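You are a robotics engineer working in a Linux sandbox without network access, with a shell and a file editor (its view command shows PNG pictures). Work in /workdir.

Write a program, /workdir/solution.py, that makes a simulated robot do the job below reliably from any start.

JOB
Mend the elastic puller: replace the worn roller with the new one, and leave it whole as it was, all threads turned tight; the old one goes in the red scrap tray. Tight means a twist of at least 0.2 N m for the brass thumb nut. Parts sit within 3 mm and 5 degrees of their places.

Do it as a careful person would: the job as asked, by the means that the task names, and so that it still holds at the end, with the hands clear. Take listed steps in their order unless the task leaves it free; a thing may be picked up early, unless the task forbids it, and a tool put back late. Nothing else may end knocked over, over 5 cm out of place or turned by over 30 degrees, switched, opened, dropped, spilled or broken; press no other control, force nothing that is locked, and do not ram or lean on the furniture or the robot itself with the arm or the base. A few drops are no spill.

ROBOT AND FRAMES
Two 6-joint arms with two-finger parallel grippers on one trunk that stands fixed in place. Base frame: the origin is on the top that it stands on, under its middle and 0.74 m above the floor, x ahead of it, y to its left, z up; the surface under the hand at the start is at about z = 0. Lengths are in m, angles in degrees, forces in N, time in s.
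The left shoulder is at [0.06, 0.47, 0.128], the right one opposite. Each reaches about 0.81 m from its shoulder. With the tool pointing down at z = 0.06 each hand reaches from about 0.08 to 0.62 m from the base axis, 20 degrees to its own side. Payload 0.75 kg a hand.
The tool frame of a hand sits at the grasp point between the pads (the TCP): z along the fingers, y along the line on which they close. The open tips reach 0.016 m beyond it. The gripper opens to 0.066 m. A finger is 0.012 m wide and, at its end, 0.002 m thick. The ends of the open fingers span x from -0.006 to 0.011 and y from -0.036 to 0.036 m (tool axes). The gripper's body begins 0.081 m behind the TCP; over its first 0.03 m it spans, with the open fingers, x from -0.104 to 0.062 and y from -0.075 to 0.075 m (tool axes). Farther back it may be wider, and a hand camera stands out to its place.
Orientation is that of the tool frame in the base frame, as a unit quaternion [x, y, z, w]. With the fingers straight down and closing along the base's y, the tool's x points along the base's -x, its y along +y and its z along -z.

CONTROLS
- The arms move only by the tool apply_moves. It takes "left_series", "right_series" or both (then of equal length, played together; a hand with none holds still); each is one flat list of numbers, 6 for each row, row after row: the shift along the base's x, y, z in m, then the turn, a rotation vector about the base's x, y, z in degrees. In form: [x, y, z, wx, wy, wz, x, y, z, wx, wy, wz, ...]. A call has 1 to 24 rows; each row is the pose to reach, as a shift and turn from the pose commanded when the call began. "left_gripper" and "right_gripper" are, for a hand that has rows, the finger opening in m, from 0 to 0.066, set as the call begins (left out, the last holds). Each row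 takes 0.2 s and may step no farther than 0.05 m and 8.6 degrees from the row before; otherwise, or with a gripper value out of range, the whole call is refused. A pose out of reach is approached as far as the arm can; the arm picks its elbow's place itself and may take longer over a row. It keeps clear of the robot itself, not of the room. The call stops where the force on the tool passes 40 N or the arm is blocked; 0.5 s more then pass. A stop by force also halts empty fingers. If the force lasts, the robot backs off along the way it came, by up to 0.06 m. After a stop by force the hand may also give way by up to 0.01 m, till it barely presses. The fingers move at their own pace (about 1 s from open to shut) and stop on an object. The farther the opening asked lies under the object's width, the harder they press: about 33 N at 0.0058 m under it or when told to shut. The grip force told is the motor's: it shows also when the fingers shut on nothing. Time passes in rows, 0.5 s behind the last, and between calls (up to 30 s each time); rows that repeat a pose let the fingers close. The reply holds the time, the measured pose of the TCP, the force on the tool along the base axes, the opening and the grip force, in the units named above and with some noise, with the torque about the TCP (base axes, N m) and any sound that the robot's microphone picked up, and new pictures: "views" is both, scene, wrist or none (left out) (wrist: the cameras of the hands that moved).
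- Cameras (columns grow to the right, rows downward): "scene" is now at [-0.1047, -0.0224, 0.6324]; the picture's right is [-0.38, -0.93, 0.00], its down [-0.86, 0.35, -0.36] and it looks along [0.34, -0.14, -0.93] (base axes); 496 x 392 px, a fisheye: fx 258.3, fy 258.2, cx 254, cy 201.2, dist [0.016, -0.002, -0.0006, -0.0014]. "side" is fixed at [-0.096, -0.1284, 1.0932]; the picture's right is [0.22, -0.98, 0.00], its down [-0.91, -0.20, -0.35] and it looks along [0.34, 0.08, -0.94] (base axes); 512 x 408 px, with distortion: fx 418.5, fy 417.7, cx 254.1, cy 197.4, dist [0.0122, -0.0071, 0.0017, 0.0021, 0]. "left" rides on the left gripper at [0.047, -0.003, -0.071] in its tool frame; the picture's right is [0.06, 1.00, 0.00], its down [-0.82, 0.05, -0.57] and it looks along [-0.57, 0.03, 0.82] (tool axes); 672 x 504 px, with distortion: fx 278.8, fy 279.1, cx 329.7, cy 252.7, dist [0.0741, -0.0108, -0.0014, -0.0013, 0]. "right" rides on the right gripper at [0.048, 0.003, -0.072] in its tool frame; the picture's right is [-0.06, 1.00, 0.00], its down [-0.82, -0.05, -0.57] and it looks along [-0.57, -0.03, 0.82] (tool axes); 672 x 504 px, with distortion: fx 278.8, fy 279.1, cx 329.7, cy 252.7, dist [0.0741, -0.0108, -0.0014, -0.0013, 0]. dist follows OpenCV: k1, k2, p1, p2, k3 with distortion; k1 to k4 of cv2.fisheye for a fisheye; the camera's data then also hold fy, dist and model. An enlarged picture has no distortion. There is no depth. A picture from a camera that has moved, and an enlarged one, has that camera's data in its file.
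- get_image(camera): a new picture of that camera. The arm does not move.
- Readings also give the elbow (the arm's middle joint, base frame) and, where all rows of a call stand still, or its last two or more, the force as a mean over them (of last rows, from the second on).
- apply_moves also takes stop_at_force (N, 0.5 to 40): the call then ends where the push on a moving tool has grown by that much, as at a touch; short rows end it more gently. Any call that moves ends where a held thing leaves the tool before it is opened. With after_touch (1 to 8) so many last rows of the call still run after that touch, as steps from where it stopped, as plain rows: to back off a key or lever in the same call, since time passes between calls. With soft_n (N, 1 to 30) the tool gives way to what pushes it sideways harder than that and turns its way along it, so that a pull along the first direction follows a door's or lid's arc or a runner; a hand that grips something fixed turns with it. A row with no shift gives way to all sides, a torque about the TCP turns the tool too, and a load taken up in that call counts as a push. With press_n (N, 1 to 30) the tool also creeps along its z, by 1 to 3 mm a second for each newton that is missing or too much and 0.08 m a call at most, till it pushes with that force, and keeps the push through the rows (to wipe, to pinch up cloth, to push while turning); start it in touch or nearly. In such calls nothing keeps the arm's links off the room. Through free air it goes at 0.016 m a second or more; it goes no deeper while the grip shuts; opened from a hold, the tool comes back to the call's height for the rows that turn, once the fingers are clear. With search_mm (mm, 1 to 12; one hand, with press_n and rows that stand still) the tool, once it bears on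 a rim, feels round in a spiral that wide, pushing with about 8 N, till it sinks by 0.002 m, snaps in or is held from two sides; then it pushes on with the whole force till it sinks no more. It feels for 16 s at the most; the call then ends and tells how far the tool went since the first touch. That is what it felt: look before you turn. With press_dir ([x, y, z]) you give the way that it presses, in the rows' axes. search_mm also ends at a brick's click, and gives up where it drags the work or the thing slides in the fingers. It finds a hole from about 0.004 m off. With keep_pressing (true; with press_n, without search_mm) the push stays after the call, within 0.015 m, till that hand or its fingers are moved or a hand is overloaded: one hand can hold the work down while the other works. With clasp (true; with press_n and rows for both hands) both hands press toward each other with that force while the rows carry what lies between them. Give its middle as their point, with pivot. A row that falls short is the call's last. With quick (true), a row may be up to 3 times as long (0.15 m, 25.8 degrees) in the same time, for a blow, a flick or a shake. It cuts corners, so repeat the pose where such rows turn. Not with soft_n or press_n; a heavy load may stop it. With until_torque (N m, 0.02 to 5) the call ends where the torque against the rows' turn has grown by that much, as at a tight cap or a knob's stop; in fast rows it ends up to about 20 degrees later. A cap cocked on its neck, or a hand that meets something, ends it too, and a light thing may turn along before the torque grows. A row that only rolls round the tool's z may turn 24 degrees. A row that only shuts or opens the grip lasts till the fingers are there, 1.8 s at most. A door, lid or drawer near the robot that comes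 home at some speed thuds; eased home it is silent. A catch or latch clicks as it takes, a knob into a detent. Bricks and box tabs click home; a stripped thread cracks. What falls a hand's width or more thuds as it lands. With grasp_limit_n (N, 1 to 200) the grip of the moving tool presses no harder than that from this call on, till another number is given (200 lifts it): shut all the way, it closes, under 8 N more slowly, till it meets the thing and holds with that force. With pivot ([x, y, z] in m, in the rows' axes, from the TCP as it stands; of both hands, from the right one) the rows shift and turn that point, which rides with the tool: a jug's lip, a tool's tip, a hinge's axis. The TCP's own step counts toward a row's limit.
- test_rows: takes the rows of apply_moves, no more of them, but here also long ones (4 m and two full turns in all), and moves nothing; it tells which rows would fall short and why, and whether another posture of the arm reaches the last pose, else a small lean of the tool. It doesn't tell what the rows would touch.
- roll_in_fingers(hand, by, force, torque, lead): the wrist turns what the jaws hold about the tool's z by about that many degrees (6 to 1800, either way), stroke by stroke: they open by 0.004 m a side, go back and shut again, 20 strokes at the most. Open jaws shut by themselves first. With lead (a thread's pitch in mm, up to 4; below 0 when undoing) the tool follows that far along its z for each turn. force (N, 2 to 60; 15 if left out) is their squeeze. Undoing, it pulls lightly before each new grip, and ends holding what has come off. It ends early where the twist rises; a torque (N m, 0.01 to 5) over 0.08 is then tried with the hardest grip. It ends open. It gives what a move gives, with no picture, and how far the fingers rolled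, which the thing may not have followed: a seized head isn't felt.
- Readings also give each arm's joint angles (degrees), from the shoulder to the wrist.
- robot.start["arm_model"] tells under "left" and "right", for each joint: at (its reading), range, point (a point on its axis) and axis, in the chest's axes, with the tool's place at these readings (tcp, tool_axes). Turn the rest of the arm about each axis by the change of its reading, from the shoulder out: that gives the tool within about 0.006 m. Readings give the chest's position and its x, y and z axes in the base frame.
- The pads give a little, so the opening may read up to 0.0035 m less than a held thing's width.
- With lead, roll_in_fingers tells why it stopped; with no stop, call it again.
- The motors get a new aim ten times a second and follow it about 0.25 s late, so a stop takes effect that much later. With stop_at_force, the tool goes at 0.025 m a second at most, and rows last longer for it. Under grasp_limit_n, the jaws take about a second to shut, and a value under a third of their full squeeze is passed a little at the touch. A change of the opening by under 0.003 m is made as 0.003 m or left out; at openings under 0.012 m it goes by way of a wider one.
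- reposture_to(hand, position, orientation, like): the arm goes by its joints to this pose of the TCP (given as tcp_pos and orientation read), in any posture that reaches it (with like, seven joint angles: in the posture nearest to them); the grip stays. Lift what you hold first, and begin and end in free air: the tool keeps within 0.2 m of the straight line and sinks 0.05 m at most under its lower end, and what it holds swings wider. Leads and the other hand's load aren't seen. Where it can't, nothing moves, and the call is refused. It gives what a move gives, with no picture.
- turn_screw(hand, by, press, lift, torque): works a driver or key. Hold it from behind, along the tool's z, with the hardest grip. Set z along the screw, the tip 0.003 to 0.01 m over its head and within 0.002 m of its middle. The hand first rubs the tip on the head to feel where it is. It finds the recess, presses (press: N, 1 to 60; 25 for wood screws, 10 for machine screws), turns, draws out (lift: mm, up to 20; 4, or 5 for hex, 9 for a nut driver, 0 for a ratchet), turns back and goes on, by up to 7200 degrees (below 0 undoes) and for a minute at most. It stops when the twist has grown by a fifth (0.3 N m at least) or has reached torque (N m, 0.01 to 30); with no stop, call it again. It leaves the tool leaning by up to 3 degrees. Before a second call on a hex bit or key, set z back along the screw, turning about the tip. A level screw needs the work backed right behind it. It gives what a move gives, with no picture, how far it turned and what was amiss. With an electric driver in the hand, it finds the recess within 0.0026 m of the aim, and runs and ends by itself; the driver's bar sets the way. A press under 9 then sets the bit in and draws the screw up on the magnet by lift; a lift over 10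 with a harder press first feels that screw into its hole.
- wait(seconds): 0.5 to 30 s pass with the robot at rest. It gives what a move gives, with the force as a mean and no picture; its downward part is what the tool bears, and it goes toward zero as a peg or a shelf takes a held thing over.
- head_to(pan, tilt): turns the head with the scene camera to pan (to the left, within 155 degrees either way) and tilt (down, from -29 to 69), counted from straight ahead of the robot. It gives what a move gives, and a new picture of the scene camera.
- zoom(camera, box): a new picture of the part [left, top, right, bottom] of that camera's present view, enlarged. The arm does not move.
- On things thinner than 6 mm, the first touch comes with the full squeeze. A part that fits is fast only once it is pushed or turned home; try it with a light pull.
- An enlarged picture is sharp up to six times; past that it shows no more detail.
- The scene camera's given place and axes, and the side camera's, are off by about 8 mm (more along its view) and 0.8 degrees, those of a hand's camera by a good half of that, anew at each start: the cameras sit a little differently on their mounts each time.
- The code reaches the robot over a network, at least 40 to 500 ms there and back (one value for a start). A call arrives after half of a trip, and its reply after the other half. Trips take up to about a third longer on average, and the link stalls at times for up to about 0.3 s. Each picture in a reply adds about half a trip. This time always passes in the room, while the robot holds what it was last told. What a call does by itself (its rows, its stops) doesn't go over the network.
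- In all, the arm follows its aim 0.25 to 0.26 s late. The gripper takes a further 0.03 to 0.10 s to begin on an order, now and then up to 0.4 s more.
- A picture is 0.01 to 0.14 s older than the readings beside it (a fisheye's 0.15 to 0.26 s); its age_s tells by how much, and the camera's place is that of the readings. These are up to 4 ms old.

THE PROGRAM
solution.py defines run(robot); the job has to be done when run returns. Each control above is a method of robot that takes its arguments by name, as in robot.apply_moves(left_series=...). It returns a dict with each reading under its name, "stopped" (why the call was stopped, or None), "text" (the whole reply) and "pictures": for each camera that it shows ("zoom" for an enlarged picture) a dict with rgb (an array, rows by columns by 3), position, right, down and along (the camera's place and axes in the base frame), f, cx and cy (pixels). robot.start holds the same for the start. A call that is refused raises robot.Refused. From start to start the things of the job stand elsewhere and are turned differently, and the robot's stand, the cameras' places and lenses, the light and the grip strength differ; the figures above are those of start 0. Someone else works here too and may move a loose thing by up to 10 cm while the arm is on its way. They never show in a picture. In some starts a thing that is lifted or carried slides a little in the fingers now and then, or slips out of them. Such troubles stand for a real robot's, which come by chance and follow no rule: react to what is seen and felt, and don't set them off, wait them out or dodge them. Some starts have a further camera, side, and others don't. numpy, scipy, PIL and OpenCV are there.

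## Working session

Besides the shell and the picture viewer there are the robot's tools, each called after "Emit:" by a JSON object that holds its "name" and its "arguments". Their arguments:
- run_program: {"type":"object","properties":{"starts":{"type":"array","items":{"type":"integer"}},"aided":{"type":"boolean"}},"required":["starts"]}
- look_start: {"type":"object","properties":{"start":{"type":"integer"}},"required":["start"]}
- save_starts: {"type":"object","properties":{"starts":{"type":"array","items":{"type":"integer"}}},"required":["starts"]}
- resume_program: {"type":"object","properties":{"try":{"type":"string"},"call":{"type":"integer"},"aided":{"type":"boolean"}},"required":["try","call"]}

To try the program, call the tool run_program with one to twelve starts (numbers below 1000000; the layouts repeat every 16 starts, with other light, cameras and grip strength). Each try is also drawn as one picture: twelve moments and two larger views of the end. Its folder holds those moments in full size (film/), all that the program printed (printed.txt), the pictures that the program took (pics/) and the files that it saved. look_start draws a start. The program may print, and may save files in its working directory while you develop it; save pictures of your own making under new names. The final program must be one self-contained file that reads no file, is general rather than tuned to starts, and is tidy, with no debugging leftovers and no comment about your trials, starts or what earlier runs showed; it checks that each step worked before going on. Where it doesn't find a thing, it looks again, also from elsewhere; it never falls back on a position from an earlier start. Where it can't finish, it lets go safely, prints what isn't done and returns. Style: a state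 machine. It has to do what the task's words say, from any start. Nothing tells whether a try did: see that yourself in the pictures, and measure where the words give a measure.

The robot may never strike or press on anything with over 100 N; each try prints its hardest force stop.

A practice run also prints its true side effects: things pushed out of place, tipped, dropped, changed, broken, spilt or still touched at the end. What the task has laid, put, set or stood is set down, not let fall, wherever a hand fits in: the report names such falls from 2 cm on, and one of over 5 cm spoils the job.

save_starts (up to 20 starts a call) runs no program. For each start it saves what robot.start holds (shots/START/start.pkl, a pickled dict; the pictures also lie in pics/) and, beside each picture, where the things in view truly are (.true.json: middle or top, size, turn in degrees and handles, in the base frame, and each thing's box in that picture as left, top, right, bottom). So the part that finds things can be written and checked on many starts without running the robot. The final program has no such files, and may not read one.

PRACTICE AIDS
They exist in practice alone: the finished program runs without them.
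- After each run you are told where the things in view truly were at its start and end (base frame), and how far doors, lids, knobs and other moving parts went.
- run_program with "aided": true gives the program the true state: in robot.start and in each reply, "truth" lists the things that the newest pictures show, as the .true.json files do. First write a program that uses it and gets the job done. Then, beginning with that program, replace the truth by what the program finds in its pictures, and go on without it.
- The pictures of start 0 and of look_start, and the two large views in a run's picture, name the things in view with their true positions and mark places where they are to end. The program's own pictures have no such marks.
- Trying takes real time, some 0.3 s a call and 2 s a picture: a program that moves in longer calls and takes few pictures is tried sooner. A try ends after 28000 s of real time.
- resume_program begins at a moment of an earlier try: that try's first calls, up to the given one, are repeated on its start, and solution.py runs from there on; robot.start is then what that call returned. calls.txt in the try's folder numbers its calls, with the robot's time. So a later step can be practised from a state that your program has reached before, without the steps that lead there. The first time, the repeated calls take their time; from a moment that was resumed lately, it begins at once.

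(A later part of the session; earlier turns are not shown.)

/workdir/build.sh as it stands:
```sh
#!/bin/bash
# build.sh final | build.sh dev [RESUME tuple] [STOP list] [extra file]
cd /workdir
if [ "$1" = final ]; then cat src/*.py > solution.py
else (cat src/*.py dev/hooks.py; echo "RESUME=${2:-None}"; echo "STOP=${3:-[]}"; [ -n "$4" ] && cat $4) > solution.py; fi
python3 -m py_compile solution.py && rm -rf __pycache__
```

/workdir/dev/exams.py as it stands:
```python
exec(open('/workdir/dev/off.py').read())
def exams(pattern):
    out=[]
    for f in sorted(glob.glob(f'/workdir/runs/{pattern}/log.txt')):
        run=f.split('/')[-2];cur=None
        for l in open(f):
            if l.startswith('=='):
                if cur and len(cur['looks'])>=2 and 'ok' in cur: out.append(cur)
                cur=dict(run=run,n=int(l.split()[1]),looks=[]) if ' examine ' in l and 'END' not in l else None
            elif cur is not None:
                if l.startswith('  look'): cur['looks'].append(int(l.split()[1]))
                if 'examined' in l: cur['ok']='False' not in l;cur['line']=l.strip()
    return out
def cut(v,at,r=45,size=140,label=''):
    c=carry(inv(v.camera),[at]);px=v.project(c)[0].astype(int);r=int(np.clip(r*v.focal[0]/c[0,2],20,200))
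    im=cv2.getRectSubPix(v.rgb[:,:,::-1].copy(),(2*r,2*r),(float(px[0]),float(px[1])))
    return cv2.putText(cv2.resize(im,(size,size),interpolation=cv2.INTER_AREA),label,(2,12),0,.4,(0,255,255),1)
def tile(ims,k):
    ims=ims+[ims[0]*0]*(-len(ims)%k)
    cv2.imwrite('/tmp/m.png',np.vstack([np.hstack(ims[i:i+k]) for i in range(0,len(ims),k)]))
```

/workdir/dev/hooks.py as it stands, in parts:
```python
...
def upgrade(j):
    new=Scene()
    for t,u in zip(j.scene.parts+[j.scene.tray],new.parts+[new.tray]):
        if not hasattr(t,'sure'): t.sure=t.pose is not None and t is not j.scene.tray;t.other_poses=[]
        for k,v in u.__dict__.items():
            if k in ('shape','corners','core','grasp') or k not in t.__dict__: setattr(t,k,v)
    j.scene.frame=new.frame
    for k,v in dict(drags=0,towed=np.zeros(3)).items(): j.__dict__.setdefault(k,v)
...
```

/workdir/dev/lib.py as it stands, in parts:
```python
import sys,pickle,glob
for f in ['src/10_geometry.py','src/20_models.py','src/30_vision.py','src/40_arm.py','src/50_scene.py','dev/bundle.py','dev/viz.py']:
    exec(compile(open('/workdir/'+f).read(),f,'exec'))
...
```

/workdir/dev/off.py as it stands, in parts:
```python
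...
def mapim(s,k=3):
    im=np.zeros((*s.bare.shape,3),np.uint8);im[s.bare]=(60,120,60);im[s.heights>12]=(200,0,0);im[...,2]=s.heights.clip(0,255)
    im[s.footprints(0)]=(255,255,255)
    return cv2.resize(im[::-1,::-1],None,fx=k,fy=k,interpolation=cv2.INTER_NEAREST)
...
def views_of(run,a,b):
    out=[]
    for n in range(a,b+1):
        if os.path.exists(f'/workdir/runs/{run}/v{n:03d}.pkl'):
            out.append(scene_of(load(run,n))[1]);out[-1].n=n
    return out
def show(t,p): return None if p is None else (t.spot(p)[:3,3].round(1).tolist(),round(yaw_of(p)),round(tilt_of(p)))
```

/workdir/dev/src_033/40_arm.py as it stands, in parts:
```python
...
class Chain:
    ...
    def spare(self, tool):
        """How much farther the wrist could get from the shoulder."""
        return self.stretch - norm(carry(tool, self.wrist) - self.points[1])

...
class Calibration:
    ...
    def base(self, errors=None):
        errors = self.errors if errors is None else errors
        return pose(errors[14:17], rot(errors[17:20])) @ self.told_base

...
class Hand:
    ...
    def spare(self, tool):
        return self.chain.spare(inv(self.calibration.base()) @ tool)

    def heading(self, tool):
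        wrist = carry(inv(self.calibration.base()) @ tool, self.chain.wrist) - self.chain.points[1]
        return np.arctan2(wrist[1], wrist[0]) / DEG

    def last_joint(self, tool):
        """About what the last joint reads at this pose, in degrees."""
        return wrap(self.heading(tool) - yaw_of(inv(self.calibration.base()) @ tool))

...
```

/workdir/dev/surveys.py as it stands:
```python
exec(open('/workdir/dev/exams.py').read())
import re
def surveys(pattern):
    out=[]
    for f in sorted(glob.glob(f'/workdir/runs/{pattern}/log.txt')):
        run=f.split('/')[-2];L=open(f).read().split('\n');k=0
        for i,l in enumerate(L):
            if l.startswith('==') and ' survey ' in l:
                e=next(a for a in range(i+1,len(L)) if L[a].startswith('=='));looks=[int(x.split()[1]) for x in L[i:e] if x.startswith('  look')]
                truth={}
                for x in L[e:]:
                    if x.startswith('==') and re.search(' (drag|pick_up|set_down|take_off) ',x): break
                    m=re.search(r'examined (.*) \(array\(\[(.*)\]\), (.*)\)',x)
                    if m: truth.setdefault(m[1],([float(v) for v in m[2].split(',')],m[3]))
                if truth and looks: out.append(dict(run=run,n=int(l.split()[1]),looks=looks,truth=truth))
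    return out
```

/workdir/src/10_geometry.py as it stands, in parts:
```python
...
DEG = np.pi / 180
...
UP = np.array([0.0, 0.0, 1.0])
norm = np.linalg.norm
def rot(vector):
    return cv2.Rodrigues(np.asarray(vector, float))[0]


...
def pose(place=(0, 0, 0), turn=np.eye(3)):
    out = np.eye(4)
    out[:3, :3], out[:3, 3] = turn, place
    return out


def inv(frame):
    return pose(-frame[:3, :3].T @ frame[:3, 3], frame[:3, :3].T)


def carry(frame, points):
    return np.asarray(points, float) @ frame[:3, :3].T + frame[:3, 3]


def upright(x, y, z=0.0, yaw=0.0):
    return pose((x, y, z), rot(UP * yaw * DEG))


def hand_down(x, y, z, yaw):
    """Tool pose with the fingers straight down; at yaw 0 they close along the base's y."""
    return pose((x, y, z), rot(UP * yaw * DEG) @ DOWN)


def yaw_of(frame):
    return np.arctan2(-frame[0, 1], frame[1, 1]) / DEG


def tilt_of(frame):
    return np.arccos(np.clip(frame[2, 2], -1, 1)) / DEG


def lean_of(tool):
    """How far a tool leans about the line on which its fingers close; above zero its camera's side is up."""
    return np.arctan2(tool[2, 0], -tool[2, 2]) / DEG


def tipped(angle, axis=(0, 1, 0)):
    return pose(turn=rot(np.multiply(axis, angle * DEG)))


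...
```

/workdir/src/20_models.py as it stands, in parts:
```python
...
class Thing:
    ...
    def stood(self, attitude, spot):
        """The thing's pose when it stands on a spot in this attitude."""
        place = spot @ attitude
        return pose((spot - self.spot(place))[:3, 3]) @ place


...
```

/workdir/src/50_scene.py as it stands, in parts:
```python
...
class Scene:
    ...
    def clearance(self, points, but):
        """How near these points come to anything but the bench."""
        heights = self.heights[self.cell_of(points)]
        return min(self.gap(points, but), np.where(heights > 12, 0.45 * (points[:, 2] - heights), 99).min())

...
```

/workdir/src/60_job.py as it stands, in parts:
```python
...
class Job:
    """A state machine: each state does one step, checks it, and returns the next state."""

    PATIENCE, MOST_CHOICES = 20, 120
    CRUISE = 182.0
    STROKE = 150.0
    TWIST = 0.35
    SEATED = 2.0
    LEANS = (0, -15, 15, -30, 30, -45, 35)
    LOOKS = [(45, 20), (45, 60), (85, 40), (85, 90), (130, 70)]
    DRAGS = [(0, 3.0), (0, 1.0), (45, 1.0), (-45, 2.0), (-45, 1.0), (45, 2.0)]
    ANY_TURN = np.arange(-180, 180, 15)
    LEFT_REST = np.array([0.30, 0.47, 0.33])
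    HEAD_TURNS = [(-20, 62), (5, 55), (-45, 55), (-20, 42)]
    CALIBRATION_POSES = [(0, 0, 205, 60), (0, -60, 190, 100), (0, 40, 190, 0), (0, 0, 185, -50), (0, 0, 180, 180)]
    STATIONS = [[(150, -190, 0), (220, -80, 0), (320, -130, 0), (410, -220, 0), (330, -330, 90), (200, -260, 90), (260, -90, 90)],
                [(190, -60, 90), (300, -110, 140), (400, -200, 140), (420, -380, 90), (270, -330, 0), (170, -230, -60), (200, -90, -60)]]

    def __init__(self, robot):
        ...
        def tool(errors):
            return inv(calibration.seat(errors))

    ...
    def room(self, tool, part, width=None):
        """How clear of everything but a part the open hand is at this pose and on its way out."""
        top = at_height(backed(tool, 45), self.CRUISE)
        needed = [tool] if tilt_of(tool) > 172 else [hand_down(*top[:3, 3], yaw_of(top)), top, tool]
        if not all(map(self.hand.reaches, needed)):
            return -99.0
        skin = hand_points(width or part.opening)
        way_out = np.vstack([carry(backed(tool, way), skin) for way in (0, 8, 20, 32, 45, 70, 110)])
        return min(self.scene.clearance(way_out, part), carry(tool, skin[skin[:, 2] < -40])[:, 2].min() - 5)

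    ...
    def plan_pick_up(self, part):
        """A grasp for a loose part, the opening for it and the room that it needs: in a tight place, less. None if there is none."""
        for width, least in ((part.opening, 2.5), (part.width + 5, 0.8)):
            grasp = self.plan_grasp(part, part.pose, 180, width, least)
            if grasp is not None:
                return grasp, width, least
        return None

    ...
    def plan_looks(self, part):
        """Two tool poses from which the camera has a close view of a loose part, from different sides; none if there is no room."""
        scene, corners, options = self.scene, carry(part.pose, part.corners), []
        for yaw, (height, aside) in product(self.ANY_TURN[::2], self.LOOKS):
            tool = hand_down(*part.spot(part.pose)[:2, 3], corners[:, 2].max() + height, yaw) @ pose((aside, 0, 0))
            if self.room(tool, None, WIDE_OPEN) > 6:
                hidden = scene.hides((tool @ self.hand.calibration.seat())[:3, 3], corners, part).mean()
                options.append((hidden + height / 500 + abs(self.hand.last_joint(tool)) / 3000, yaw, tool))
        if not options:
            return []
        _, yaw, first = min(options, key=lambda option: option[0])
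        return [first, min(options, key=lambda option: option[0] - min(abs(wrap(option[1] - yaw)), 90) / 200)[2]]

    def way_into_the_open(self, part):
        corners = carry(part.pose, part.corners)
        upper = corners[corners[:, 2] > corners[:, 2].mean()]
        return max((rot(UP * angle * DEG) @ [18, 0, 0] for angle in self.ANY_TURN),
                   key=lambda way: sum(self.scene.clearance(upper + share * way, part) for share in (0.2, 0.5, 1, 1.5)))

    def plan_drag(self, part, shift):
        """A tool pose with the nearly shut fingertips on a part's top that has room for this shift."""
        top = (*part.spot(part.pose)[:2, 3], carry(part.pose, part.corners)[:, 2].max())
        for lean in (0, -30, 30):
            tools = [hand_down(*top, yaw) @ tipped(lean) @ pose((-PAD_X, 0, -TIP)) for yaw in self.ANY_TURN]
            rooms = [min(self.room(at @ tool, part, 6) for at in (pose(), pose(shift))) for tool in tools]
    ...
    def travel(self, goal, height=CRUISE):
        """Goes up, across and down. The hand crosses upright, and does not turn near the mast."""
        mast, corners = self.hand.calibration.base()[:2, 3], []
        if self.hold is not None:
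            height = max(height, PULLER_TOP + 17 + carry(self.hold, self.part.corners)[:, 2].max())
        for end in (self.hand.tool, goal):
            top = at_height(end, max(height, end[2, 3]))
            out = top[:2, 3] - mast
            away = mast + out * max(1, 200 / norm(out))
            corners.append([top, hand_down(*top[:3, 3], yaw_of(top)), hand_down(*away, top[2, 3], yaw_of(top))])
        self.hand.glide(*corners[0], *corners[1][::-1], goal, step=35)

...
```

```bash
cd /workdir && grep -n "==\|\*\|found\|: the\|: there\|examined" runs/032_start201/log.txt | sed -n 1,110p | cut -c1-260 | tail -75; cat dev/off.py
```

```text
168:== 412 put_on new roller t=782 real 962
169:* CHAOS drop new roller put_on [-40.23  84.07 180.64]
172:== 415 recover new roller t=789 real 968
178:== 424 choose new roller t=806 real 983
179:== 424 survey new roller t=806 real 983
188:  found [('scrap tray', array([-149.,  -24.,    0.]), 18, 'tilt 0', False, 0), ('hand wheel', array([ -59., -135.,    0.]), -90, 'tilt 0', np.True_, 0), ('right thumb nut', array([-107., -100.,    0.]), 165, 'tilt 0', np.True_, 0), ('left thumb nut', array
189:== 441 choose new roller t=844 real 1033
190:== 441 examine new roller t=844 real 1033
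191:== 443 choose new roller t=858 real 1041
192:== 443 examine new roller t=858 real 1041
193:== 445 choose new roller t=861 real 1043
194:== 445 examine new roller t=861 real 1043
195:examine: the new roller is not where it seemed to be
196:== 447 recover new roller t=864 real 1045
202:== 456 choose new roller t=883 real 1061
203:== 456 survey new roller t=883 real 1061
211:  found [('scrap tray', array([-149.,  -24.,    0.]), 18, 'tilt 0', False, 0), ('hand wheel', array([ -59., -135.,    0.]), -90, 'tilt 0', np.True_, 0), ('right thumb nut', array([-107., -100.,    0.]), 165, 'tilt 0', np.True_, 0), ('left thumb nut', array
212:== 473 choose new roller t=921 real 1112
213:== 473 examine new roller t=921 real 1112
214:== 475 choose new roller t=936 real 1120
215:== 475 examine new roller t=936 real 1120
216:== 477 choose new roller t=939 real 1122
217:== 477 examine new roller t=939 real 1122
218:examine: the new roller is not where it seemed to be
219:== 479 recover new roller t=942 real 1124
225:== 488 choose new roller t=961 real 1140
226:== 488 survey new roller t=961 real 1140
235:  found [('scrap tray', array([-149.,  -24.,    0.]), 18, 'tilt 0', False, 0), ('hand wheel', array([ -59., -135.,    0.]), -90, 'tilt 0', np.True_, 0), ('right thumb nut', array([-107., -100.,    0.]), 165, 'tilt 0', np.True_, 0), ('left thumb nut', array
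236:== 505 choose new roller t=999 real 1184
237:== 505 examine new roller t=999 real 1184
238:== 507 choose new roller t=1014 real 1192
239:== 507 examine new roller t=1014 real 1192
240:== 509 choose new roller t=1016 real 1194
241:== 509 examine new roller t=1016 real 1194
242:== 511 choose new roller t=1020 real 1195
243:== 511 examine new roller t=1020 real 1195
244:examine: the new roller is not where it seemed to be
245:== 513 recover new roller t=1022 real 1197
251:== 522 choose new roller t=1041 real 1212
252:== 522 survey new roller t=1041 real 1212
267:  found [('scrap tray', array([-149.,  -24.,    0.]), 18, 'tilt 0', False, 0), ('hand wheel', array([ -59., -135.,    0.]), -90, 'tilt 0', np.True_, 0), ('right thumb nut', array([-107., -100.,    0.]), 165, 'tilt 0', np.True_, 0), ('left thumb nut', array
268:== 554 choose new roller t=1125 real 1354
269:== 554 examine new roller t=1125 real 1354
270:== 556 choose new roller t=1148 real 1366
271:== 556 examine new roller t=1148 real 1366
272:== 558 choose new roller t=1151 real 1367
273:== 558 examine new roller t=1151 real 1367
274:examine: the new roller is not where it seemed to be
275:== 560 recover new roller t=1154 real 1369
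282:== 570 choose new roller t=1175 real 1384
283:== 570 survey new roller t=1175 real 1384
298:  found [('scrap tray', array([-149.,  -24.,    0.]), 18, 'tilt 0', False, 0), ('hand wheel', array([ -59., -135.,    0.]), -90, 'tilt 0', np.True_, 0), ('right thumb nut', array([-107., -100.,    0.]), 165, 'tilt 0', np.True_, 0), ('left thumb nut', array
299:== 602 choose new roller t=1257 real 1495
300:== 602 examine new roller t=1257 real 1495
301:== 604 choose new roller t=1277 real 1506
302:== 604 examine new roller t=1277 real 1506
303:== 606 choose new roller t=1280 real 1508
304:== 606 examine new roller t=1280 real 1508
305:examine: the new roller is not where it seemed to be
306:== 608 recover new roller t=1283 real 1510
312:== 618 choose new roller t=1304 real 1528
313:== 618 survey new roller t=1304 real 1528
328:  found [('scrap tray', array([-149.,  -24.,    0.]), 18, 'tilt 0', False, 0), ('hand wheel', array([ -59., -135.,    0.]), -90, 'tilt 0', np.True_, 0), ('right thumb nut', array([-107., -100.,    0.]), 165, 'tilt 0', np.True_, 0), ('left thumb nut', array
329:== 650 choose new roller t=1387 real 1652
330:== 650 examine new roller t=1387 real 1652
331:== 652 choose new roller t=1410 real 1665
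332:== 652 examine new roller t=1410 real 1665
333:== 654 choose new roller t=1413 real 1667
334:== 654 examine new roller t=1413 real 1667
335:== 656 choose new roller t=1416 real 1668
336:== 656 examine new roller t=1416 real 1668
337:examine: the new roller is not where it seemed to be
338:== 658 recover new roller t=1418 real 1670
344:== 668 choose new roller t=1439 real 1690
345:== 668 survey new roller t=1439 real 1690
exec(open('/workdir/dev/lib.py').read())
exec(compile(open('/workdir/src/60_job.py').read(),'60','exec'))
exec(open('/workdir/dev/w3.py').read().split("exec(open('/workdir/dev/lib.py').read())")[1].split("if __name__")[0])
def job(run,n):
    class U(pickle.Unpickler):
        def persistent_load(s,k): return globals()[k]
    return U(open(f'/workdir/runs/{run}/c{n:04d}.pkl','rb')).load()
def mapim(s,k=3):
    im=np.zeros((*s.bare.shape,3),np.uint8);im[s.bare]=(60,120,60);im[s.heights>12]=(200,0,0);im[...,2]=s.heights.clip(0,255)
    im[s.footprints(0)]=(255,255,255)
    return cv2.resize(im[::-1,::-1],None,fx=k,fy=k,interpolation=cv2.INTER_NEAREST)
import os,time
exec("def upgrade"+open('/workdir/dev/hooks.py').read().split("def upgrade")[1].split("def restore")[0])
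def views_of(run,a,b):
    out=[]
    for n in range(a,b+1):
        if os.path.exists(f'/workdir/runs/{run}/v{n:03d}.pkl'):
            out.append(scene_of(load(run,n))[1]);out[-1].n=n
    return out
def show(t,p): return None if p is None else (t.spot(p)[:3,3].round(1).tolist(),round(yaw_of(p)),round(tilt_of(p)))
```

```bash
cd /workdir && sed -n 188p runs/032_start201/log.txt | cut -c500-900; sed -n 211p runs/032_start201/log.txt | cut -c500-900; tail -15 runs/032_start201/printed.txt | cut -c1-400; ls runs/032_start201 | grep -v "^c[0-9]\|^v[0-9]"; cat > /tmp/t.py <<'E'
exec(open('/workdir/dev/surveys.py').read())
j=job('032_start201',441);upgrade(j)
p=j.new.pose;print(show(j.new,p));b=j.hand.calibration.base()
print(carry(inv(b),p[:3,3]),norm(carry(inv(b),p[:3,3])[:2]-[60,-470]))
print([show(j.new,q) for q in j.new.other_poses])
cv2.imwrite('/tmp/m.png',mapim(j.scene))
E
python3 /tmp/t.py
```

```text
tilt 0', np.True_, 0), ('new roller', array([-56., 299.,  -3.]), -107, 'tilt 91', False, 2)]
tilt 0', np.True_, 0), ('new roller', array([-55., 301.,  -5.]), -106, 'tilt 89', False, 2)]
calls.txt
film
film.png
log.txt
pics
printed.txt
solution.py
([-55.6, 299.3, -2.5], -107, 91)
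[295.25 207.58  16.04] 717.2536248567178
[([63.9, 248.9, 1.5], 0, 65), ([61.9, 193.6, 6.3], 0, 66)]
```

```bash
cd /workdir && cp -r src dev/src_035 && python3 - <<'E'
p='src/60_job.py';s=open(p).read()
s=s.replace("""    LOOKS = [(45, 20), (45, 60), (85, 40), (85, 90), (130, 70)]
""","""    LOOKS = [(45, 20), (45, 60), (85, 40), (85, 90), (130, 70), (70, 130), (70, 180)]
""")
s=s.replace("""        needed = [tool] if tilt_of(tool) > 172 else [hand_down(*top[:3, 3], yaw_of(top)), top, tool]
""","""        needed = [tool] if tilt_of(tool) > 172 else [self.hand.righted(top), top, tool]
""")
s=s.replace("""                options.append((hidden + height / 500 + abs(self.hand.last_joint(tool)) / 3000, yaw, tool))
""","""                options.append((hidden + max(height, 1.2 * aside) / 500 + abs(self.hand.last_joint(tool)) / 3000, yaw, tool))
""")
s=s.replace("""            out = top[:2, 3] - mast
            away = mast + out * max(1, 200 / norm(out))
            corners.append([top, hand_down(*top[:3, 3], yaw_of(top)), hand_down(*away, top[2, 3], yaw_of(top))])
""","""            righted = self.hand.righted(top)
            out = righted[:2, 3] - mast
            corners.append([top, righted, pose((*out * max(0, 200 / norm(out) - 1), 0)) @ righted])
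""")
open(p,'w').write(s)
p='src/40_arm.py';s=open(p).read()
s=s.replace("""    def heading(self, tool):
""","""    def righted(self, tool):
        \"\"\"The pose with the fingers straight down at this height that is nearest to a pose and within reach.\"\"\"
        inward = (carry(self.calibration.base(), self.chain.points[1]) - tool[:3, 3]) * [1, 1, 0]
        for share in np.arange(0, 0.5, 0.02):
            near = hand_down(*tool[:3, 3] + share * inward, yaw_of(tool))
            if self.spare(near) >= self.SPARE:
                break
        return near

    def heading(self, tool):
""")
open(p,'w').write(s)
E
cat > /tmp/t.py <<'E'
exec(open('/workdir/dev/surveys.py').read())
j=job('032_start201',441);upgrade(j);j.scene.built={}
b=j.hand.calibration.base()
p=j.new.pose
print([ (t[:3,3].round(),round(yaw_of(t))) for t in j.plan_looks(j.new)])
t=time.time();print(j.plan_pick_up(j.new),time.time()-t)
sh=carry(b,j.hand.chain.points[1])*[1,1,0]
d=p[:3,3]*[1,1,0]-sh;d/=norm(d)
j.scene.heights[:]=0
for r in (560,590,620,650,680,710):
  for name,att in (('up',np.eye(4)),('lie along',upright(0,0,0,np.arctan2(d[1],d[0])/DEG)@tipped(90)),('lie 45',upright(0,0,0,45+np.arctan2(d[1],d[0])/DEG)@tipped(90)),('lie across',upright(0,0,0,90+np.arctan2(d[1],d[0])/DEG)@tipped(90))):
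    j.new.pose=j.new.stood(att,upright(*(sh+r*d)[:2]))
    t=time.time();pl=j.plan_pick_up(j.new)
    print(r,name,pl and (round(lean_of(pl[0])),round(yaw_of(pl[0])),pl[1]),'%.1fs'%(time.time()-t),[ (round(norm((t-j.new.pose)[:2,3])),round(t[2,3]),round(yaw_of(t))) for t in j.plan_looks(j.new)])
E
python3 /tmp/t.py
```

```text
[(array([-146.,  143.,  108.]), 60), (array([-56., 119., 108.]), 90)]
(array([[ -0.21,  -0.95,   0.21, -58.29],
       [ -0.68,   0.3 ,   0.68, 290.58],
       [ -0.71,  -0.  ,  -0.71,  28.  ],
       [  0.  ,   0.  ,   0.  ,   1.  ]]), np.int64(49), 2.5) 0.023368120193481445
560 up (0, 45, np.int64(49)) 0.9s [(20, 71, 60), (20, 71, 150)]
560 lie along (0, 70, np.int64(49)) 0.0s [(8, 85, 60), (22, 85, 150)]
560 lie 45 (0, 115, np.int64(49)) 0.0s [(17, 85, 60), (12, 85, 150)]
560 lie across (0, -20, np.int64(49)) 0.0s [(26, 85, 60), (8, 85, 150)]
590 up (-15, 45, np.int64(49)) 0.9s [(20, 71, 60), (60, 71, 120)]
590 lie along (-15, 70, np.int64(49)) 0.0s [(8, 85, 60), (53, 85, 120)]
590 lie 45 (-30, 115, np.int64(49)) 0.0s [(17, 85, 60), (47, 85, 120)]
590 lie across None 0.0s [(26, 85, 60), (51, 85, 120)]
620 up (-30, 45, np.int64(49)) 0.9s [(60, 71, 60), (60, 71, 90)]
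620 lie along (-30, 70, np.int64(49)) 0.0s [(47, 85, 60), (48, 85, 90)]
620 lie 45 (-30, 115, np.int64(49)) 0.0s [(54, 85, 60), (49, 85, 90)]
620 lie across None 0.0s [(64, 85, 60), (57, 85, 90)]
650 up (-30, 45, np.int64(49)) 0.9s [(90, 111, 60), (130, 96, 90)]
650 lie along (-30, 70, np.int64(49)) 0.0s [(117, 110, 60), (172, 110, 120)]
650 lie 45 (-45, 115, np.int64(49)) 0.0s [(123, 110, 60), (167, 110, 120)]
650 lie across None 0.0s [(133, 110, 60), (170, 110, 120)]
680 up (35, -135, np.int64(49)) 0.8s [(130, 96, 60), (130, 96, 90)]
680 lie along (-45, 70, np.int64(49)) 0.0s [(117, 110, 60), (118, 110, 90)]
680 lie 45 None 0.0s [(123, 110, 60), (118, 110, 90)]
680 lie across None 0.0s [(133, 110, 60), (126, 110, 90)]
710 up (-45, 45, np.int64(49)) 0.8s [(180, 96, 60), (180, 96, 90)]
710 lie along (-45, 70, np.int64(49)) 0.0s [(167, 110, 60), (168, 110, 90)]
710 lie 45 None 0.0s [(173, 110, 60), (168, 110, 90)]
710 lie across None 0.0s [(183, 110, 60), (176, 110, 90)]
```

```bash
cd /workdir && python3 - <<'E'
p='src/60_job.py';s=open(p).read()
s=s.replace("hidden + max(height, 1.2 * aside) / 500","hidden + np.hypot(height, aside) / 500")
s=s.replace("""    def way_into_the_open(self, part):
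        corners = carry(part.pose, part.corners)
        upper = corners[corners[:, 2] > corners[:, 2].mean()]
        return max((rot(UP * angle * DEG) @ [18, 0, 0] for angle in self.ANY_TURN),
                   key=lambda way: sum(self.scene.clearance(upper + share * way, part) for share in (0.2, 0.5, 1, 1.5)))
""","""    def way_into_the_open(self, part):
        \"\"\"A short shift that gives a part more room or, where it has enough, brings it nearer to the arm.\"\"\"
        corners = carry(part.pose, part.corners)
        upper = corners[corners[:, 2] > corners[:, 2].mean()]

        def merit(way):
            room = sum(min(self.scene.clearance(upper + share * way, part), 25) for share in (0.2, 0.5, 1, 1.5))
            return room + 0.1 * self.hand.spare(pose(way) @ hand_down(*corners.mean(0), 0))

        return max((rot(UP * angle * DEG) @ [18, 0, 0] for angle in self.ANY_TURN), key=merit)
""")
open(p,'w').write(s)
E
./build.sh dev "('032_start201',441)" "['put_on']"
```

```text
(no output)
```

Emit:
{"name": "resume_program", "arguments": {"try": "032_start201", "call": 441}}

```text
start 201: the program ran to its end; ended at 1110 s after 127 calls; force stops 0; side effects: cd spacer0 was pushed out of place; ep roller is still touched; picture: runs/036_start201/film.png
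truly, at the start (base frame, m): new roller middle [0.271, 0.027, 0.013], turned 76.0 degrees; side flange middle [0.345, -0.11, 0.098], turned -90.0 degrees; bearing bridge middle [0.345, -0.11, 0.111], turned -90.0 degrees; brass thumb nut middle [0.345, -0.056, 0.125], turned -90.0 degrees; brass thumb nut middle [0.345, -0.164, 0.125], turned -90.0 degrees; hand wheel middle [0.345, -0.11, 0.128], turned -90.0 degrees; worn roller middle [0.345, -0.11, 0.079], turned -90.0 degrees; red scrap tray top [0.195, -0.135, 0.004], turned -162.0 degrees; cartridge heater middle [0.286, 0.425, 0.03], turned -90.0 degrees; cartridge heater middle [0.322, 0.425, 0.03], turned -90.0 degrees; cartridge heater middle [0.358, 0.425, 0.03], turned -90.0 degrees; elastic puller leaflet middle [0.547, -0.304, 0.133], turned -86.0 degrees; scrap tray middle [0.195, -0.135, 0.015], turned -162.0 degrees; cup die leaflet middle [0.604, 0.285, 0.133], turned -90.0 degrees; ceramic spacer middle [0.28, 0.16, 0.014], turned -90.0 degrees; ceramic spacer middle [0.335, 0.16, 0.014], turned -90.0 degrees
truly, at the end (base frame, m): new roller middle [0.236, -0.019, 0.057], turned 0.0 degrees; side flange middle [0.202, -0.259, 0.006], turned -89.0 degrees; bearing bridge middle [0.321, -0.307, 0.005], turned -180.0 degrees; brass thumb nut middle [0.357, -0.247, 0.009], turned -117.0 degrees; brass thumb nut middle [0.238, -0.21, 0.009], turned 10.0 degrees; hand wheel middle [0.286, -0.245, 0.009], turned 180.0 degrees; worn roller middle [0.195, -0.134, 0.017], turned -12.0 degrees; red scrap tray top [0.195, -0.135, 0.004], turned -162.0 degrees; steel thumb nut middle [0.28, 0.1, 0.012], turned -89.0 degrees; scrap tray middle [0.195, -0.135, 0.015], turned -162.0 degrees; steel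 thumb nut middle [0.335, 0.1, 0.012], turned -90.0 degrees; ceramic spacer middle [0.338, 0.165, 0.014], turned -106.0 degrees; insulating plate middle [0.41, 0.125, 0.011], turned -90.0 degrees; ceramic spacer middle [0.264, 0.219, 0.014], turned -66.0 degrees; cartridge heater middle [0.286, 0.425, 0.03], turned -90.0 degrees; cartridge heater middle [0.322, 0.425, 0.03], turned -90.0 degrees
```

```bash
cd /workdir && cat runs/036_start201/log.txt | cut -c1-200 | grep -v "  look" | head -60; cat > /tmp/t.py <<'E'
exec(open('/workdir/dev/surveys.py').read())
import glob
vs=views_of('036_start201',441,470)[:4]+views_of('032_start201',424,441)[2:4]
ims=[cut(v,(-55,280,15),130,300,str(v.n)) for v in vs]
tile(ims,3)
E
python3 /tmp/t.py
```

```text
== 441 examine new roller t=844 real 0
  * examined new roller (array([-56.03, 296.54,   0.  ]), 'tilt 89 yaw -107')
== 447 choose new roller t=856 real 16
== 447 pick_up new roller t=856 real 16
  locate new roller 0.82 n166 [-59.59 284.48  19.93] d [0.06 0.43 0.  ] yaw -106.1
  locate new roller 0.86 n170 [-59.45 284.95  19.93] d [0.14 0.47 0.  ] yaw -106.1
  push [-54.04 298.71  42.93] F[ 0.  -1.8  7.3] T-0.02 w48.8 g0
  push [-54.26 298.76  42.15] F[-1.8 -7.6  8.3] T0.02 w48.8 g0
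  go False 13 [-0.99 -0.32 -4.96]
  grip [-57.23 295.74  26.16] F[1.7 3.8 1. ] T-0.01 w38.3 g33
  held 0.86 [11.76 -0.2  -3.54] vs grasp [ 0.36  0.46  0.1   0.06  0.23 -2.48] w38.3 n 136/133 lean 133.5 
== 469 choose new roller t=902 real 50
== 469 set_down new roller t=902 real 50
  held 0.86 [12.47 -0.11 -2.79] vs grasp [-0.47 -0.16  0.11  0.12  0.24  0.25] w38.0 n 139/143 lean 133.5 
  held 0.88 [12.46 -0.1  -2.78] vs grasp [-0.46 -0.17  0.12  0.    0.23 -0.83] w38.0 n 140/144 lean 133.4 
set_down: something lies where the new roller was to go
== 476 recover new roller t=917 real 66
  slide True miss [ 1.5  -1.21  0.33] F[ 0.2 -1.9  0.4] T-0.03 w38.0 g32
  shake 0.0 [-243.35 -144.4   172.75] F[-0.7 -2.9 -0.8] T-0.01 w38.0 g32
  held 0.82 [12.5  -0.12 -2.82] vs grasp [-0.47 -0.15  0.06  0.05  0.24 -0.21] w38.0 n 129/134 lean 133.4 
== 493 choose new roller t=949 real 94
== 493 set_down new roller t=949 real 94
  held 0.87 [12.54 -0.1  -2.81] vs grasp [-0.49 -0.19  0.04 -0.16  0.03  0.31] w38.0 n 137/144 lean 133.5 
  held 0.84 [12.55 -0.09 -2.84] vs grasp [-0.47 -0.19  0.02 -0.17  0.08 -0.23] w38.0 n 133/138 lean 133.5 
  slide True miss [-0.42  0.31  1.63] F[-1.5 -1.9 -2.3] T0.02 w38.0 g33
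== 504 choose new roller t=971 real 116
== 504 examine new roller t=971 real 116
  * examined new roller (array([-253.44,  -53.27,    0.  ]), 'tilt 90 yaw -132')
== 512 choose new roller t=991 real 135
== 512 pick_up new roller t=991 real 135
  locate new roller 0.81 n180 [-244.97  -43.44   19.81] d [-0.28  0.22  0.  ] yaw -132.9
  locate new roller 0.77 n169 [-244.78  -43.18   19.81] d [0.19 0.26 0.  ] yaw -132.8
  grip [-260.08  -59.26   31.28] F[-0.8  1.5 -1.1] T-0.04 w38.3 g33
  held 0.71 [-7.98 -0.06 23.57] vs grasp [-0.48  0.12 -0.14 -0.23  0.59  0.54] w38.3 n 131/139 lean 45.1 
== 532 choose new roller t=1030 real 160
== 532 set_down new roller t=1030 real 160
  held 0.83 [-7.75 -0.01 23.45] vs grasp [-0.41  0.06  0.12 -0.4   0.39  0.82] w38.3 n 153/155 lean 44.9 
  held 0.81 [-7.8  -0.03 23.49] vs grasp [-0.42  0.08  0.05 -0.35  0.43  0.45] w38.3 n 151/157 lean 44.9 
  slide True miss [0.57 0.21 1.13] F[ 1.2 11.3 -1.2] T-0.08 w38.3 g32
== 545 choose new roller t=1056 real 185
== 545 examine new roller t=1056 real 185
  examined new roller (array([-108.58,   91.78,    0.  ]), 'tilt 0 yaw 179')
== 553 choose new roller t=1077 real 205
== 553 pick_up new roller t=1077 real 205
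  locate new roller 0.96 n213 [-108.64   91.79    0.  ] d [-0.06  0.01  0.  ] yaw -179.4
  locate new roller 0.96 n213 [-108.39   91.75    0.  ] d [ 0.25 -0.04  0.  ] yaw 179.5
  grip [-107.19   92.5    29.35] F[-1.  -2.5  0. ] T0.08 w38.6 g33
  held 0.98 [ 2.26  0.02 29.41] vs grasp [ 0.71  0.68 -0.06  0.17 -0.39  0.06] w38.6 n 197/197 lean 0.4 
== 568 choose new roller t=1110 real 229
== 568 put_on new roller t=1110 real 229
== END 568 setbacks 2
```

View /tmp/m.png

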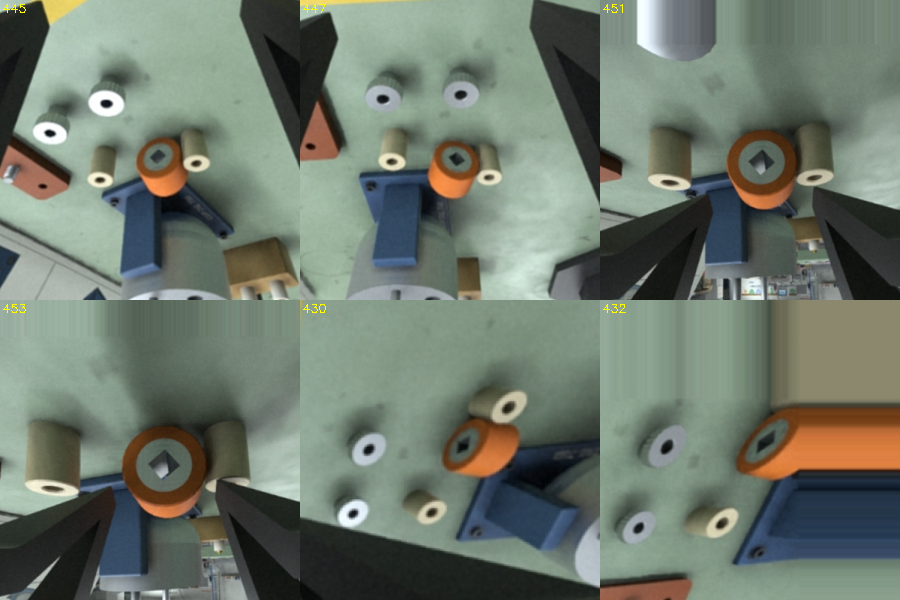

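```bash
cd /workdir && grep -n "CHAOS" runs/032_start204/log.txt runs/032_start209/log.txt; grep -n "^==" runs/032_start204/log.txt | awk '$2>=380 && $2<=520' | cut -c1-80 | head -20;  grep -n "^==" runs/032_start209/log.txt | awk '$2>=680 && $2<=760' | cut -c1-80; ./build.sh dev "('032_start204',455)" "['inspect']"
```

```text
runs/032_start204/log.txt:118:* CHAOS drop bridge set_down [ -8.1  -86.13 181.51]
runs/032_start204/log.txt:169:* CHAOS drop flange set_down [ -1.84  -2.75 176.32]
runs/032_start209/log.txt:118:* CHAOS drop bridge set_down [ -14.69 -138.14  184.64]
runs/032_start209/log.txt:213:* CHAOS drop new roller put_on [ 50.   124.15 116.42]
runs/032_start209/log.txt:338:* CHAOS drop left thumb nut put_on [ -1.47  43.91 180.65]
155:== 386 choose left thumb nut t=877 real 1138
156:== 386 examine bridge t=877 real 1138
160:== 394 choose bridge t=903 real 1160
161:== 394 take_off flange t=903 real 1160
167:== 411 choose flange t=938 real 1190
168:== 411 set_down flange t=938 real 1190
171:== 414 recover flange t=944 real 1195
177:== 423 choose flange t=962 real 1209
178:== 423 survey flange t=962 real 1209
187:== 440 choose flange t=1003 real 1353
188:== 440 examine right thumb nut t=1003 real 1353
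192:== 448 choose right thumb nut t=1052 real 1386
193:== 448 examine flange t=1052 real 1386
198:== 455 choose flange t=1075 real 1405
199:== 455 pick_up flange t=1075 real 1405
200:== 455 drag flange t=1075 real 1407
202:== 464 choose flange t=1107 real 1432
203:== 464 examine flange t=1107 real 1432
208:== 471 choose flange t=1126 real 1452
209:== 471 pick_up flange t=1126 real 1452
327:== 699 choose right thumb nut t=1357 real 1644
328:== 699 pick_up left thumb nut t=1357 real 1644
336:== 711 choose left thumb nut t=1378 real 1664
337:== 711 put_on left thumb nut t=1378 real 1664
340:== 715 recover left thumb nut t=1390 real 1675
346:== 725 choose left thumb nut t=1412 real 1693
347:== 725 survey left thumb nut t=1412 real 1693
357:== 742 choose left thumb nut t=1450 real 1764
358:== 742 examine left thumb nut t=1450 real 1764
363:== 750 choose left thumb nut t=1495 real 1798
364:== 750 examine left thumb nut t=1495 real 1798
368:== 757 choose left thumb nut t=1517 real 1818
369:== 757 examine left thumb nut t=1517 real 1818
```

Emit:
{"name": "resume_program", "arguments": {"try": "032_start204", "call": 455}}

```text
start 204: the program ran to its end; ended at 2129 s after 567 calls; force stops 0; side effects: none; picture: runs/037_start204/film.png
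truly, at the start (base frame, m): new roller middle [0.197, -0.062, 0.013], turned 23.0 degrees; side flange middle [0.345, -0.16, 0.098], turned -90.0 degrees; bearing bridge middle [0.345, -0.16, 0.111], turned -90.0 degrees; brass thumb nut middle [0.345, -0.106, 0.125], turned -90.0 degrees; brass thumb nut middle [0.345, -0.214, 0.125], turned -90.0 degrees; hand wheel middle [0.345, -0.16, 0.128], turned -90.0 degrees; worn roller middle [0.345, -0.16, 0.079], turned -90.0 degrees; red scrap tray top [0.218, -0.206, 0.004], turned -20.0 degrees; cartridge heater middle [0.358, 0.375, 0.03], turned -90.0 degrees; cartridge heater middle [0.322, 0.375, 0.03], turned -90.0 degrees; cartridge heater middle [0.286, 0.375, 0.03], turned -90.0 degrees; elastic puller leaflet middle [0.538, -0.262, 0.133], turned -99.0 degrees; scrap tray middle [0.218, -0.206, 0.015], turned -20.0 degrees; cup die leaflet middle [0.604, 0.235, 0.133], turned -90.0 degrees; blue-tipped underwire middle [0.304, 0.833, 0.062], turned -50.0 degrees
truly, at the end (base frame, m): new roller middle [0.345, -0.16, 0.079], turned 0.0 degrees; side flange middle [0.345, -0.161, 0.098], turned 35.0 degrees; bearing bridge middle [0.345, -0.16, 0.111], turned -90.0 degrees; brass thumb nut middle [0.345, -0.106, 0.125], turned -127.0 degrees; brass thumb nut middle [0.345, -0.214, 0.125], turned -120.0 degrees; hand wheel middle [0.345, -0.16, 0.128], turned -152.0 degrees; worn roller middle [0.219, -0.203, 0.017], turned -49.0 degrees; red scrap tray top [0.218, -0.205, 0.004], turned -19.0 degrees; scrap tray middle [0.218, -0.205, 0.015], turned -19.0 degrees; elastic puller leaflet middle [0.538, -0.262, 0.133], turned -99.0 degrees; steel thumb nut middle [0.335, 0.05, 0.012], turned -90.0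 degrees; steel thumb nut middle [0.28, 0.05, 0.012], turned -90.0 degrees; cartridge heater middle [0.358, 0.375, 0.03], turned -90.0 degrees; cartridge heater middle [0.322, 0.375, 0.03], turned -90.0 degrees; cartridge heater middle [0.286, 0.375, 0.03], turned -90.0 degrees; insulating plate middle [0.41, 0.075, 0.011], turned -90.0 degrees
```

```bash
cd /workdir && grep "^==\|\*\|: the\|: there\|: a " runs/037_start204/log.txt | grep -v choose | cut -c1-130 | head -50; ./build.sh dev "('032_start209',725)" "[]"; tail -3 solution.py
```

```text
== 455 drag flange t=1076 real 0
== 473 examine flange t=1118 real 24
== 483 pick_up flange t=1140 real 42
== 495 set_down flange t=1168 real 60
== 506 take_off worn roller t=1189 real 77
== 525 set_down worn roller t=1227 real 104
== 537 pick_up new roller t=1250 real 123
== 548 put_on new roller t=1272 real 139
== 583 pick_up flange t=1335 real 197
== 600 put_on flange t=1366 real 221
== 633 pick_up bridge t=1424 real 278
== 644 set_down bridge t=1448 real 297
== 655 pick_up bridge t=1472 real 323
== 673 put_on bridge t=1504 real 346
== 694 pick_up right thumb nut t=1542 real 385
== 706 put_on right thumb nut t=1563 real 402
== 722 screw_on right thumb nut t=1598 real 435
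== 728 tighten right thumb nut t=1610 real 447
== 830 pick_up left thumb nut t=1782 real 589
== 844 put_on left thumb nut t=1811 real 609
== 854 screw_on left thumb nut t=1834 real 634
== 860 tighten left thumb nut t=1846 real 645
== 985 pick_up hand wheel t=2056 real 813
== 996 put_on hand wheel t=2079 real 829
== 1009 snap_on hand wheel t=2104 real 853
== 1022 inspect hand wheel t=2129 real 875
== END 1022 setbacks 2
    finally: sys.stdout=out
RESUME=('032_start209',725)
STOP=[]
```

Emit:
{"name": "resume_program", "arguments": {"try": "032_start209", "call": 725}}

```text
start 209: the program ran to its end; ended at 2556 s after 477 calls; force stops 0; side effects: none; picture: runs/038_start209/film.png
truly, at the start (base frame, m): new roller middle [0.345, 0.016, 0.013], turned -22.0 degrees; side flange middle [0.295, -0.11, 0.098], turned -90.0 degrees; bearing bridge middle [0.295, -0.11, 0.111], turned -90.0 degrees; brass thumb nut middle [0.295, -0.056, 0.125], turned -90.0 degrees; brass thumb nut middle [0.295, -0.164, 0.125], turned -90.0 degrees; hand wheel middle [0.295, -0.11, 0.128], turned -90.0 degrees; worn roller middle [0.295, -0.11, 0.079], turned -90.0 degrees; red scrap tray top [0.172, -0.095, 0.004], turned 27.0 degrees; cartridge heater middle [0.308, 0.425, 0.03], turned -90.0 degrees; cartridge heater middle [0.272, 0.425, 0.03], turned -90.0 degrees; elastic puller leaflet middle [0.521, -0.273, 0.133], turned -93.0 degrees; cartridge heater middle [0.236, 0.425, 0.03], turned -90.0 degrees; cup die leaflet middle [0.554, 0.285, 0.133], turned -90.0 degrees; scrap tray middle [0.172, -0.095, 0.015], turned 27.0 degrees; ceramic spacer middle [0.285, 0.16, 0.014], turned -90.0 degrees; ceramic spacer middle [0.23, 0.16, 0.014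], turned -90.0 degrees
truly, at the end (base frame, m): new roller middle [0.295, -0.11, 0.079], turned 0.0 degrees; side flange middle [0.295, -0.11, 0.098], turned -74.0 degrees; bearing bridge middle [0.295, -0.11, 0.111], turned -90.0 degrees; brass thumb nut middle [0.295, -0.056, 0.125], turned -118.0 degrees; brass thumb nut middle [0.295, -0.164, 0.125], turned -80.0 degrees; hand wheel middle [0.295, -0.11, 0.128], turned -55.0 degrees; worn roller middle [0.169, -0.098, 0.017], turned 5.0 degrees; red scrap tray top [0.17, -0.092, 0.004], turned 30.0 degrees; cartridge heater middle [0.308, 0.425, 0.03], turned -90.0 degrees; cartridge heater middle [0.272, 0.425, 0.03], turned -90.0 degrees; cartridge heater middle [0.236, 0.425, 0.03], turned -90.0 degrees; cup die leaflet middle [0.554, 0.285, 0.133], turned -90.0 degrees; elastic puller leaflet middle [0.521, -0.273, 0.133], turned -93.0 degrees; scrap tray middle [0.17, -0.092, 0.015], turned 30.0 degrees; ceramic spacer middle [0.285, 0.16, 0.014], turned -90.0 degrees; ceramic spacer middle [0.23, 0.16, 0.014], turned -90.0 degrees
```

```bash
cd /workdir && grep "^==\|\*\|: the\|: there\|: a " runs/038_start209/log.txt | grep -v choose | cut -c1-150 | head -50; ./build.sh final; cp -r src dev/src_039; python3 -m pyflakes solution.py 2>&1 | head; grep -n "open(\|pickle\|imwrite\|truth\|RESUME" solution.py; wc -l solution.py
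```

```text
== 725 survey left thumb nut t=1412 real 0
== 742 examine left thumb nut t=1450 real 59
  * examined left thumb nut (array([-133.8 ,   42.27,    4.  ]), 'tilt 109 yaw 164')
== 752 pick_up left thumb nut t=1501 real 97
== 752 make_room left thumb nut t=1501 real 97
== 752 drag left thumb nut t=1501 real 97
== 762 examine left thumb nut t=1534 real 119
  * examined left thumb nut (array([-120.14,   45.73,    4.  ]), 'tilt 62 yaw 153')
== 772 pick_up left thumb nut t=1556 real 139
== 772 make_room left thumb nut t=1556 real 139
== 772 drag left thumb nut t=1556 real 139
== 786 examine left thumb nut t=1594 real 163
  * examined left thumb nut (array([-126.3 ,   48.64,    4.  ]), 'tilt 88 yaw 147')
== 796 pick_up left thumb nut t=1613 real 186
== 796 make_room left thumb nut t=1613 real 186
== 796 drag left thumb nut t=1613 real 186
== 809 examine left thumb nut t=1655 real 215
  * examined left thumb nut (array([-120.25,   53.59,    4.  ]), 'tilt 81 yaw 144')
== 819 pick_up left thumb nut t=1675 real 234
== 819 make_room left thumb nut t=1675 real 234
== 819 drag left thumb nut t=1675 real 235
drag: there is no room to get at the left thumb nut
== 819 recover left thumb nut t=1675 real 236
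== 829 survey left thumb nut t=1704 real 255
== 861 examine left thumb nut t=1799 real 409
  * examined left thumb nut (array([-120.2 ,   53.79,    4.  ]), 'tilt 81 yaw 143')
== 871 pick_up left thumb nut t=1851 real 444
== 871 make_room left thumb nut t=1851 real 445
== 871 drag left thumb nut t=1851 real 445
drag: there is no room to get at the left thumb nut
== 871 recover left thumb nut t=1851 real 447
== 881 survey left thumb nut t=1880 real 465
== 913 examine left thumb nut t=1980 real 621
  * examined left thumb nut (array([-120.02,   53.76,    4.  ]), 'tilt 81 yaw 143')
== 924 pick_up left thumb nut t=2040 real 660
== 924 make_room left thumb nut t=2040 real 660
== 924 drag left thumb nut t=2040 real 660
== 942 examine left thumb nut t=2082 real 687
  * examined left thumb nut (array([-111.32,   56.08,    4.  ]), 'tilt 60 yaw 134')
== 952 pick_up left thumb nut t=2101 real 704
== 952 make_room left thumb nut t=2101 real 704
== 952 drag left thumb nut t=2101 real 705
== 967 examine left thumb nut t=2141 real 728
== 977 pick_up left thumb nut t=2160 real 746
== 989 set_down left thumb nut t=2188 real 766
== 1001 examine worn roller t=2209 real 786
== 1012 pick_up left thumb nut t=2234 real 805
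== 1024 put_on left thumb nut t=2262 real 823
== 1033 screw_on left thumb nut t=2283 real 844
== 1039 tighten left thumb nut t=2293 real 854
python3.13: No module named pyflakes
1526:    def way_into_the_open(self, part):
1921:            shift = rot(UP * turn * DEG) @ self.way_into_the_open(part)
2109 solution.py
```

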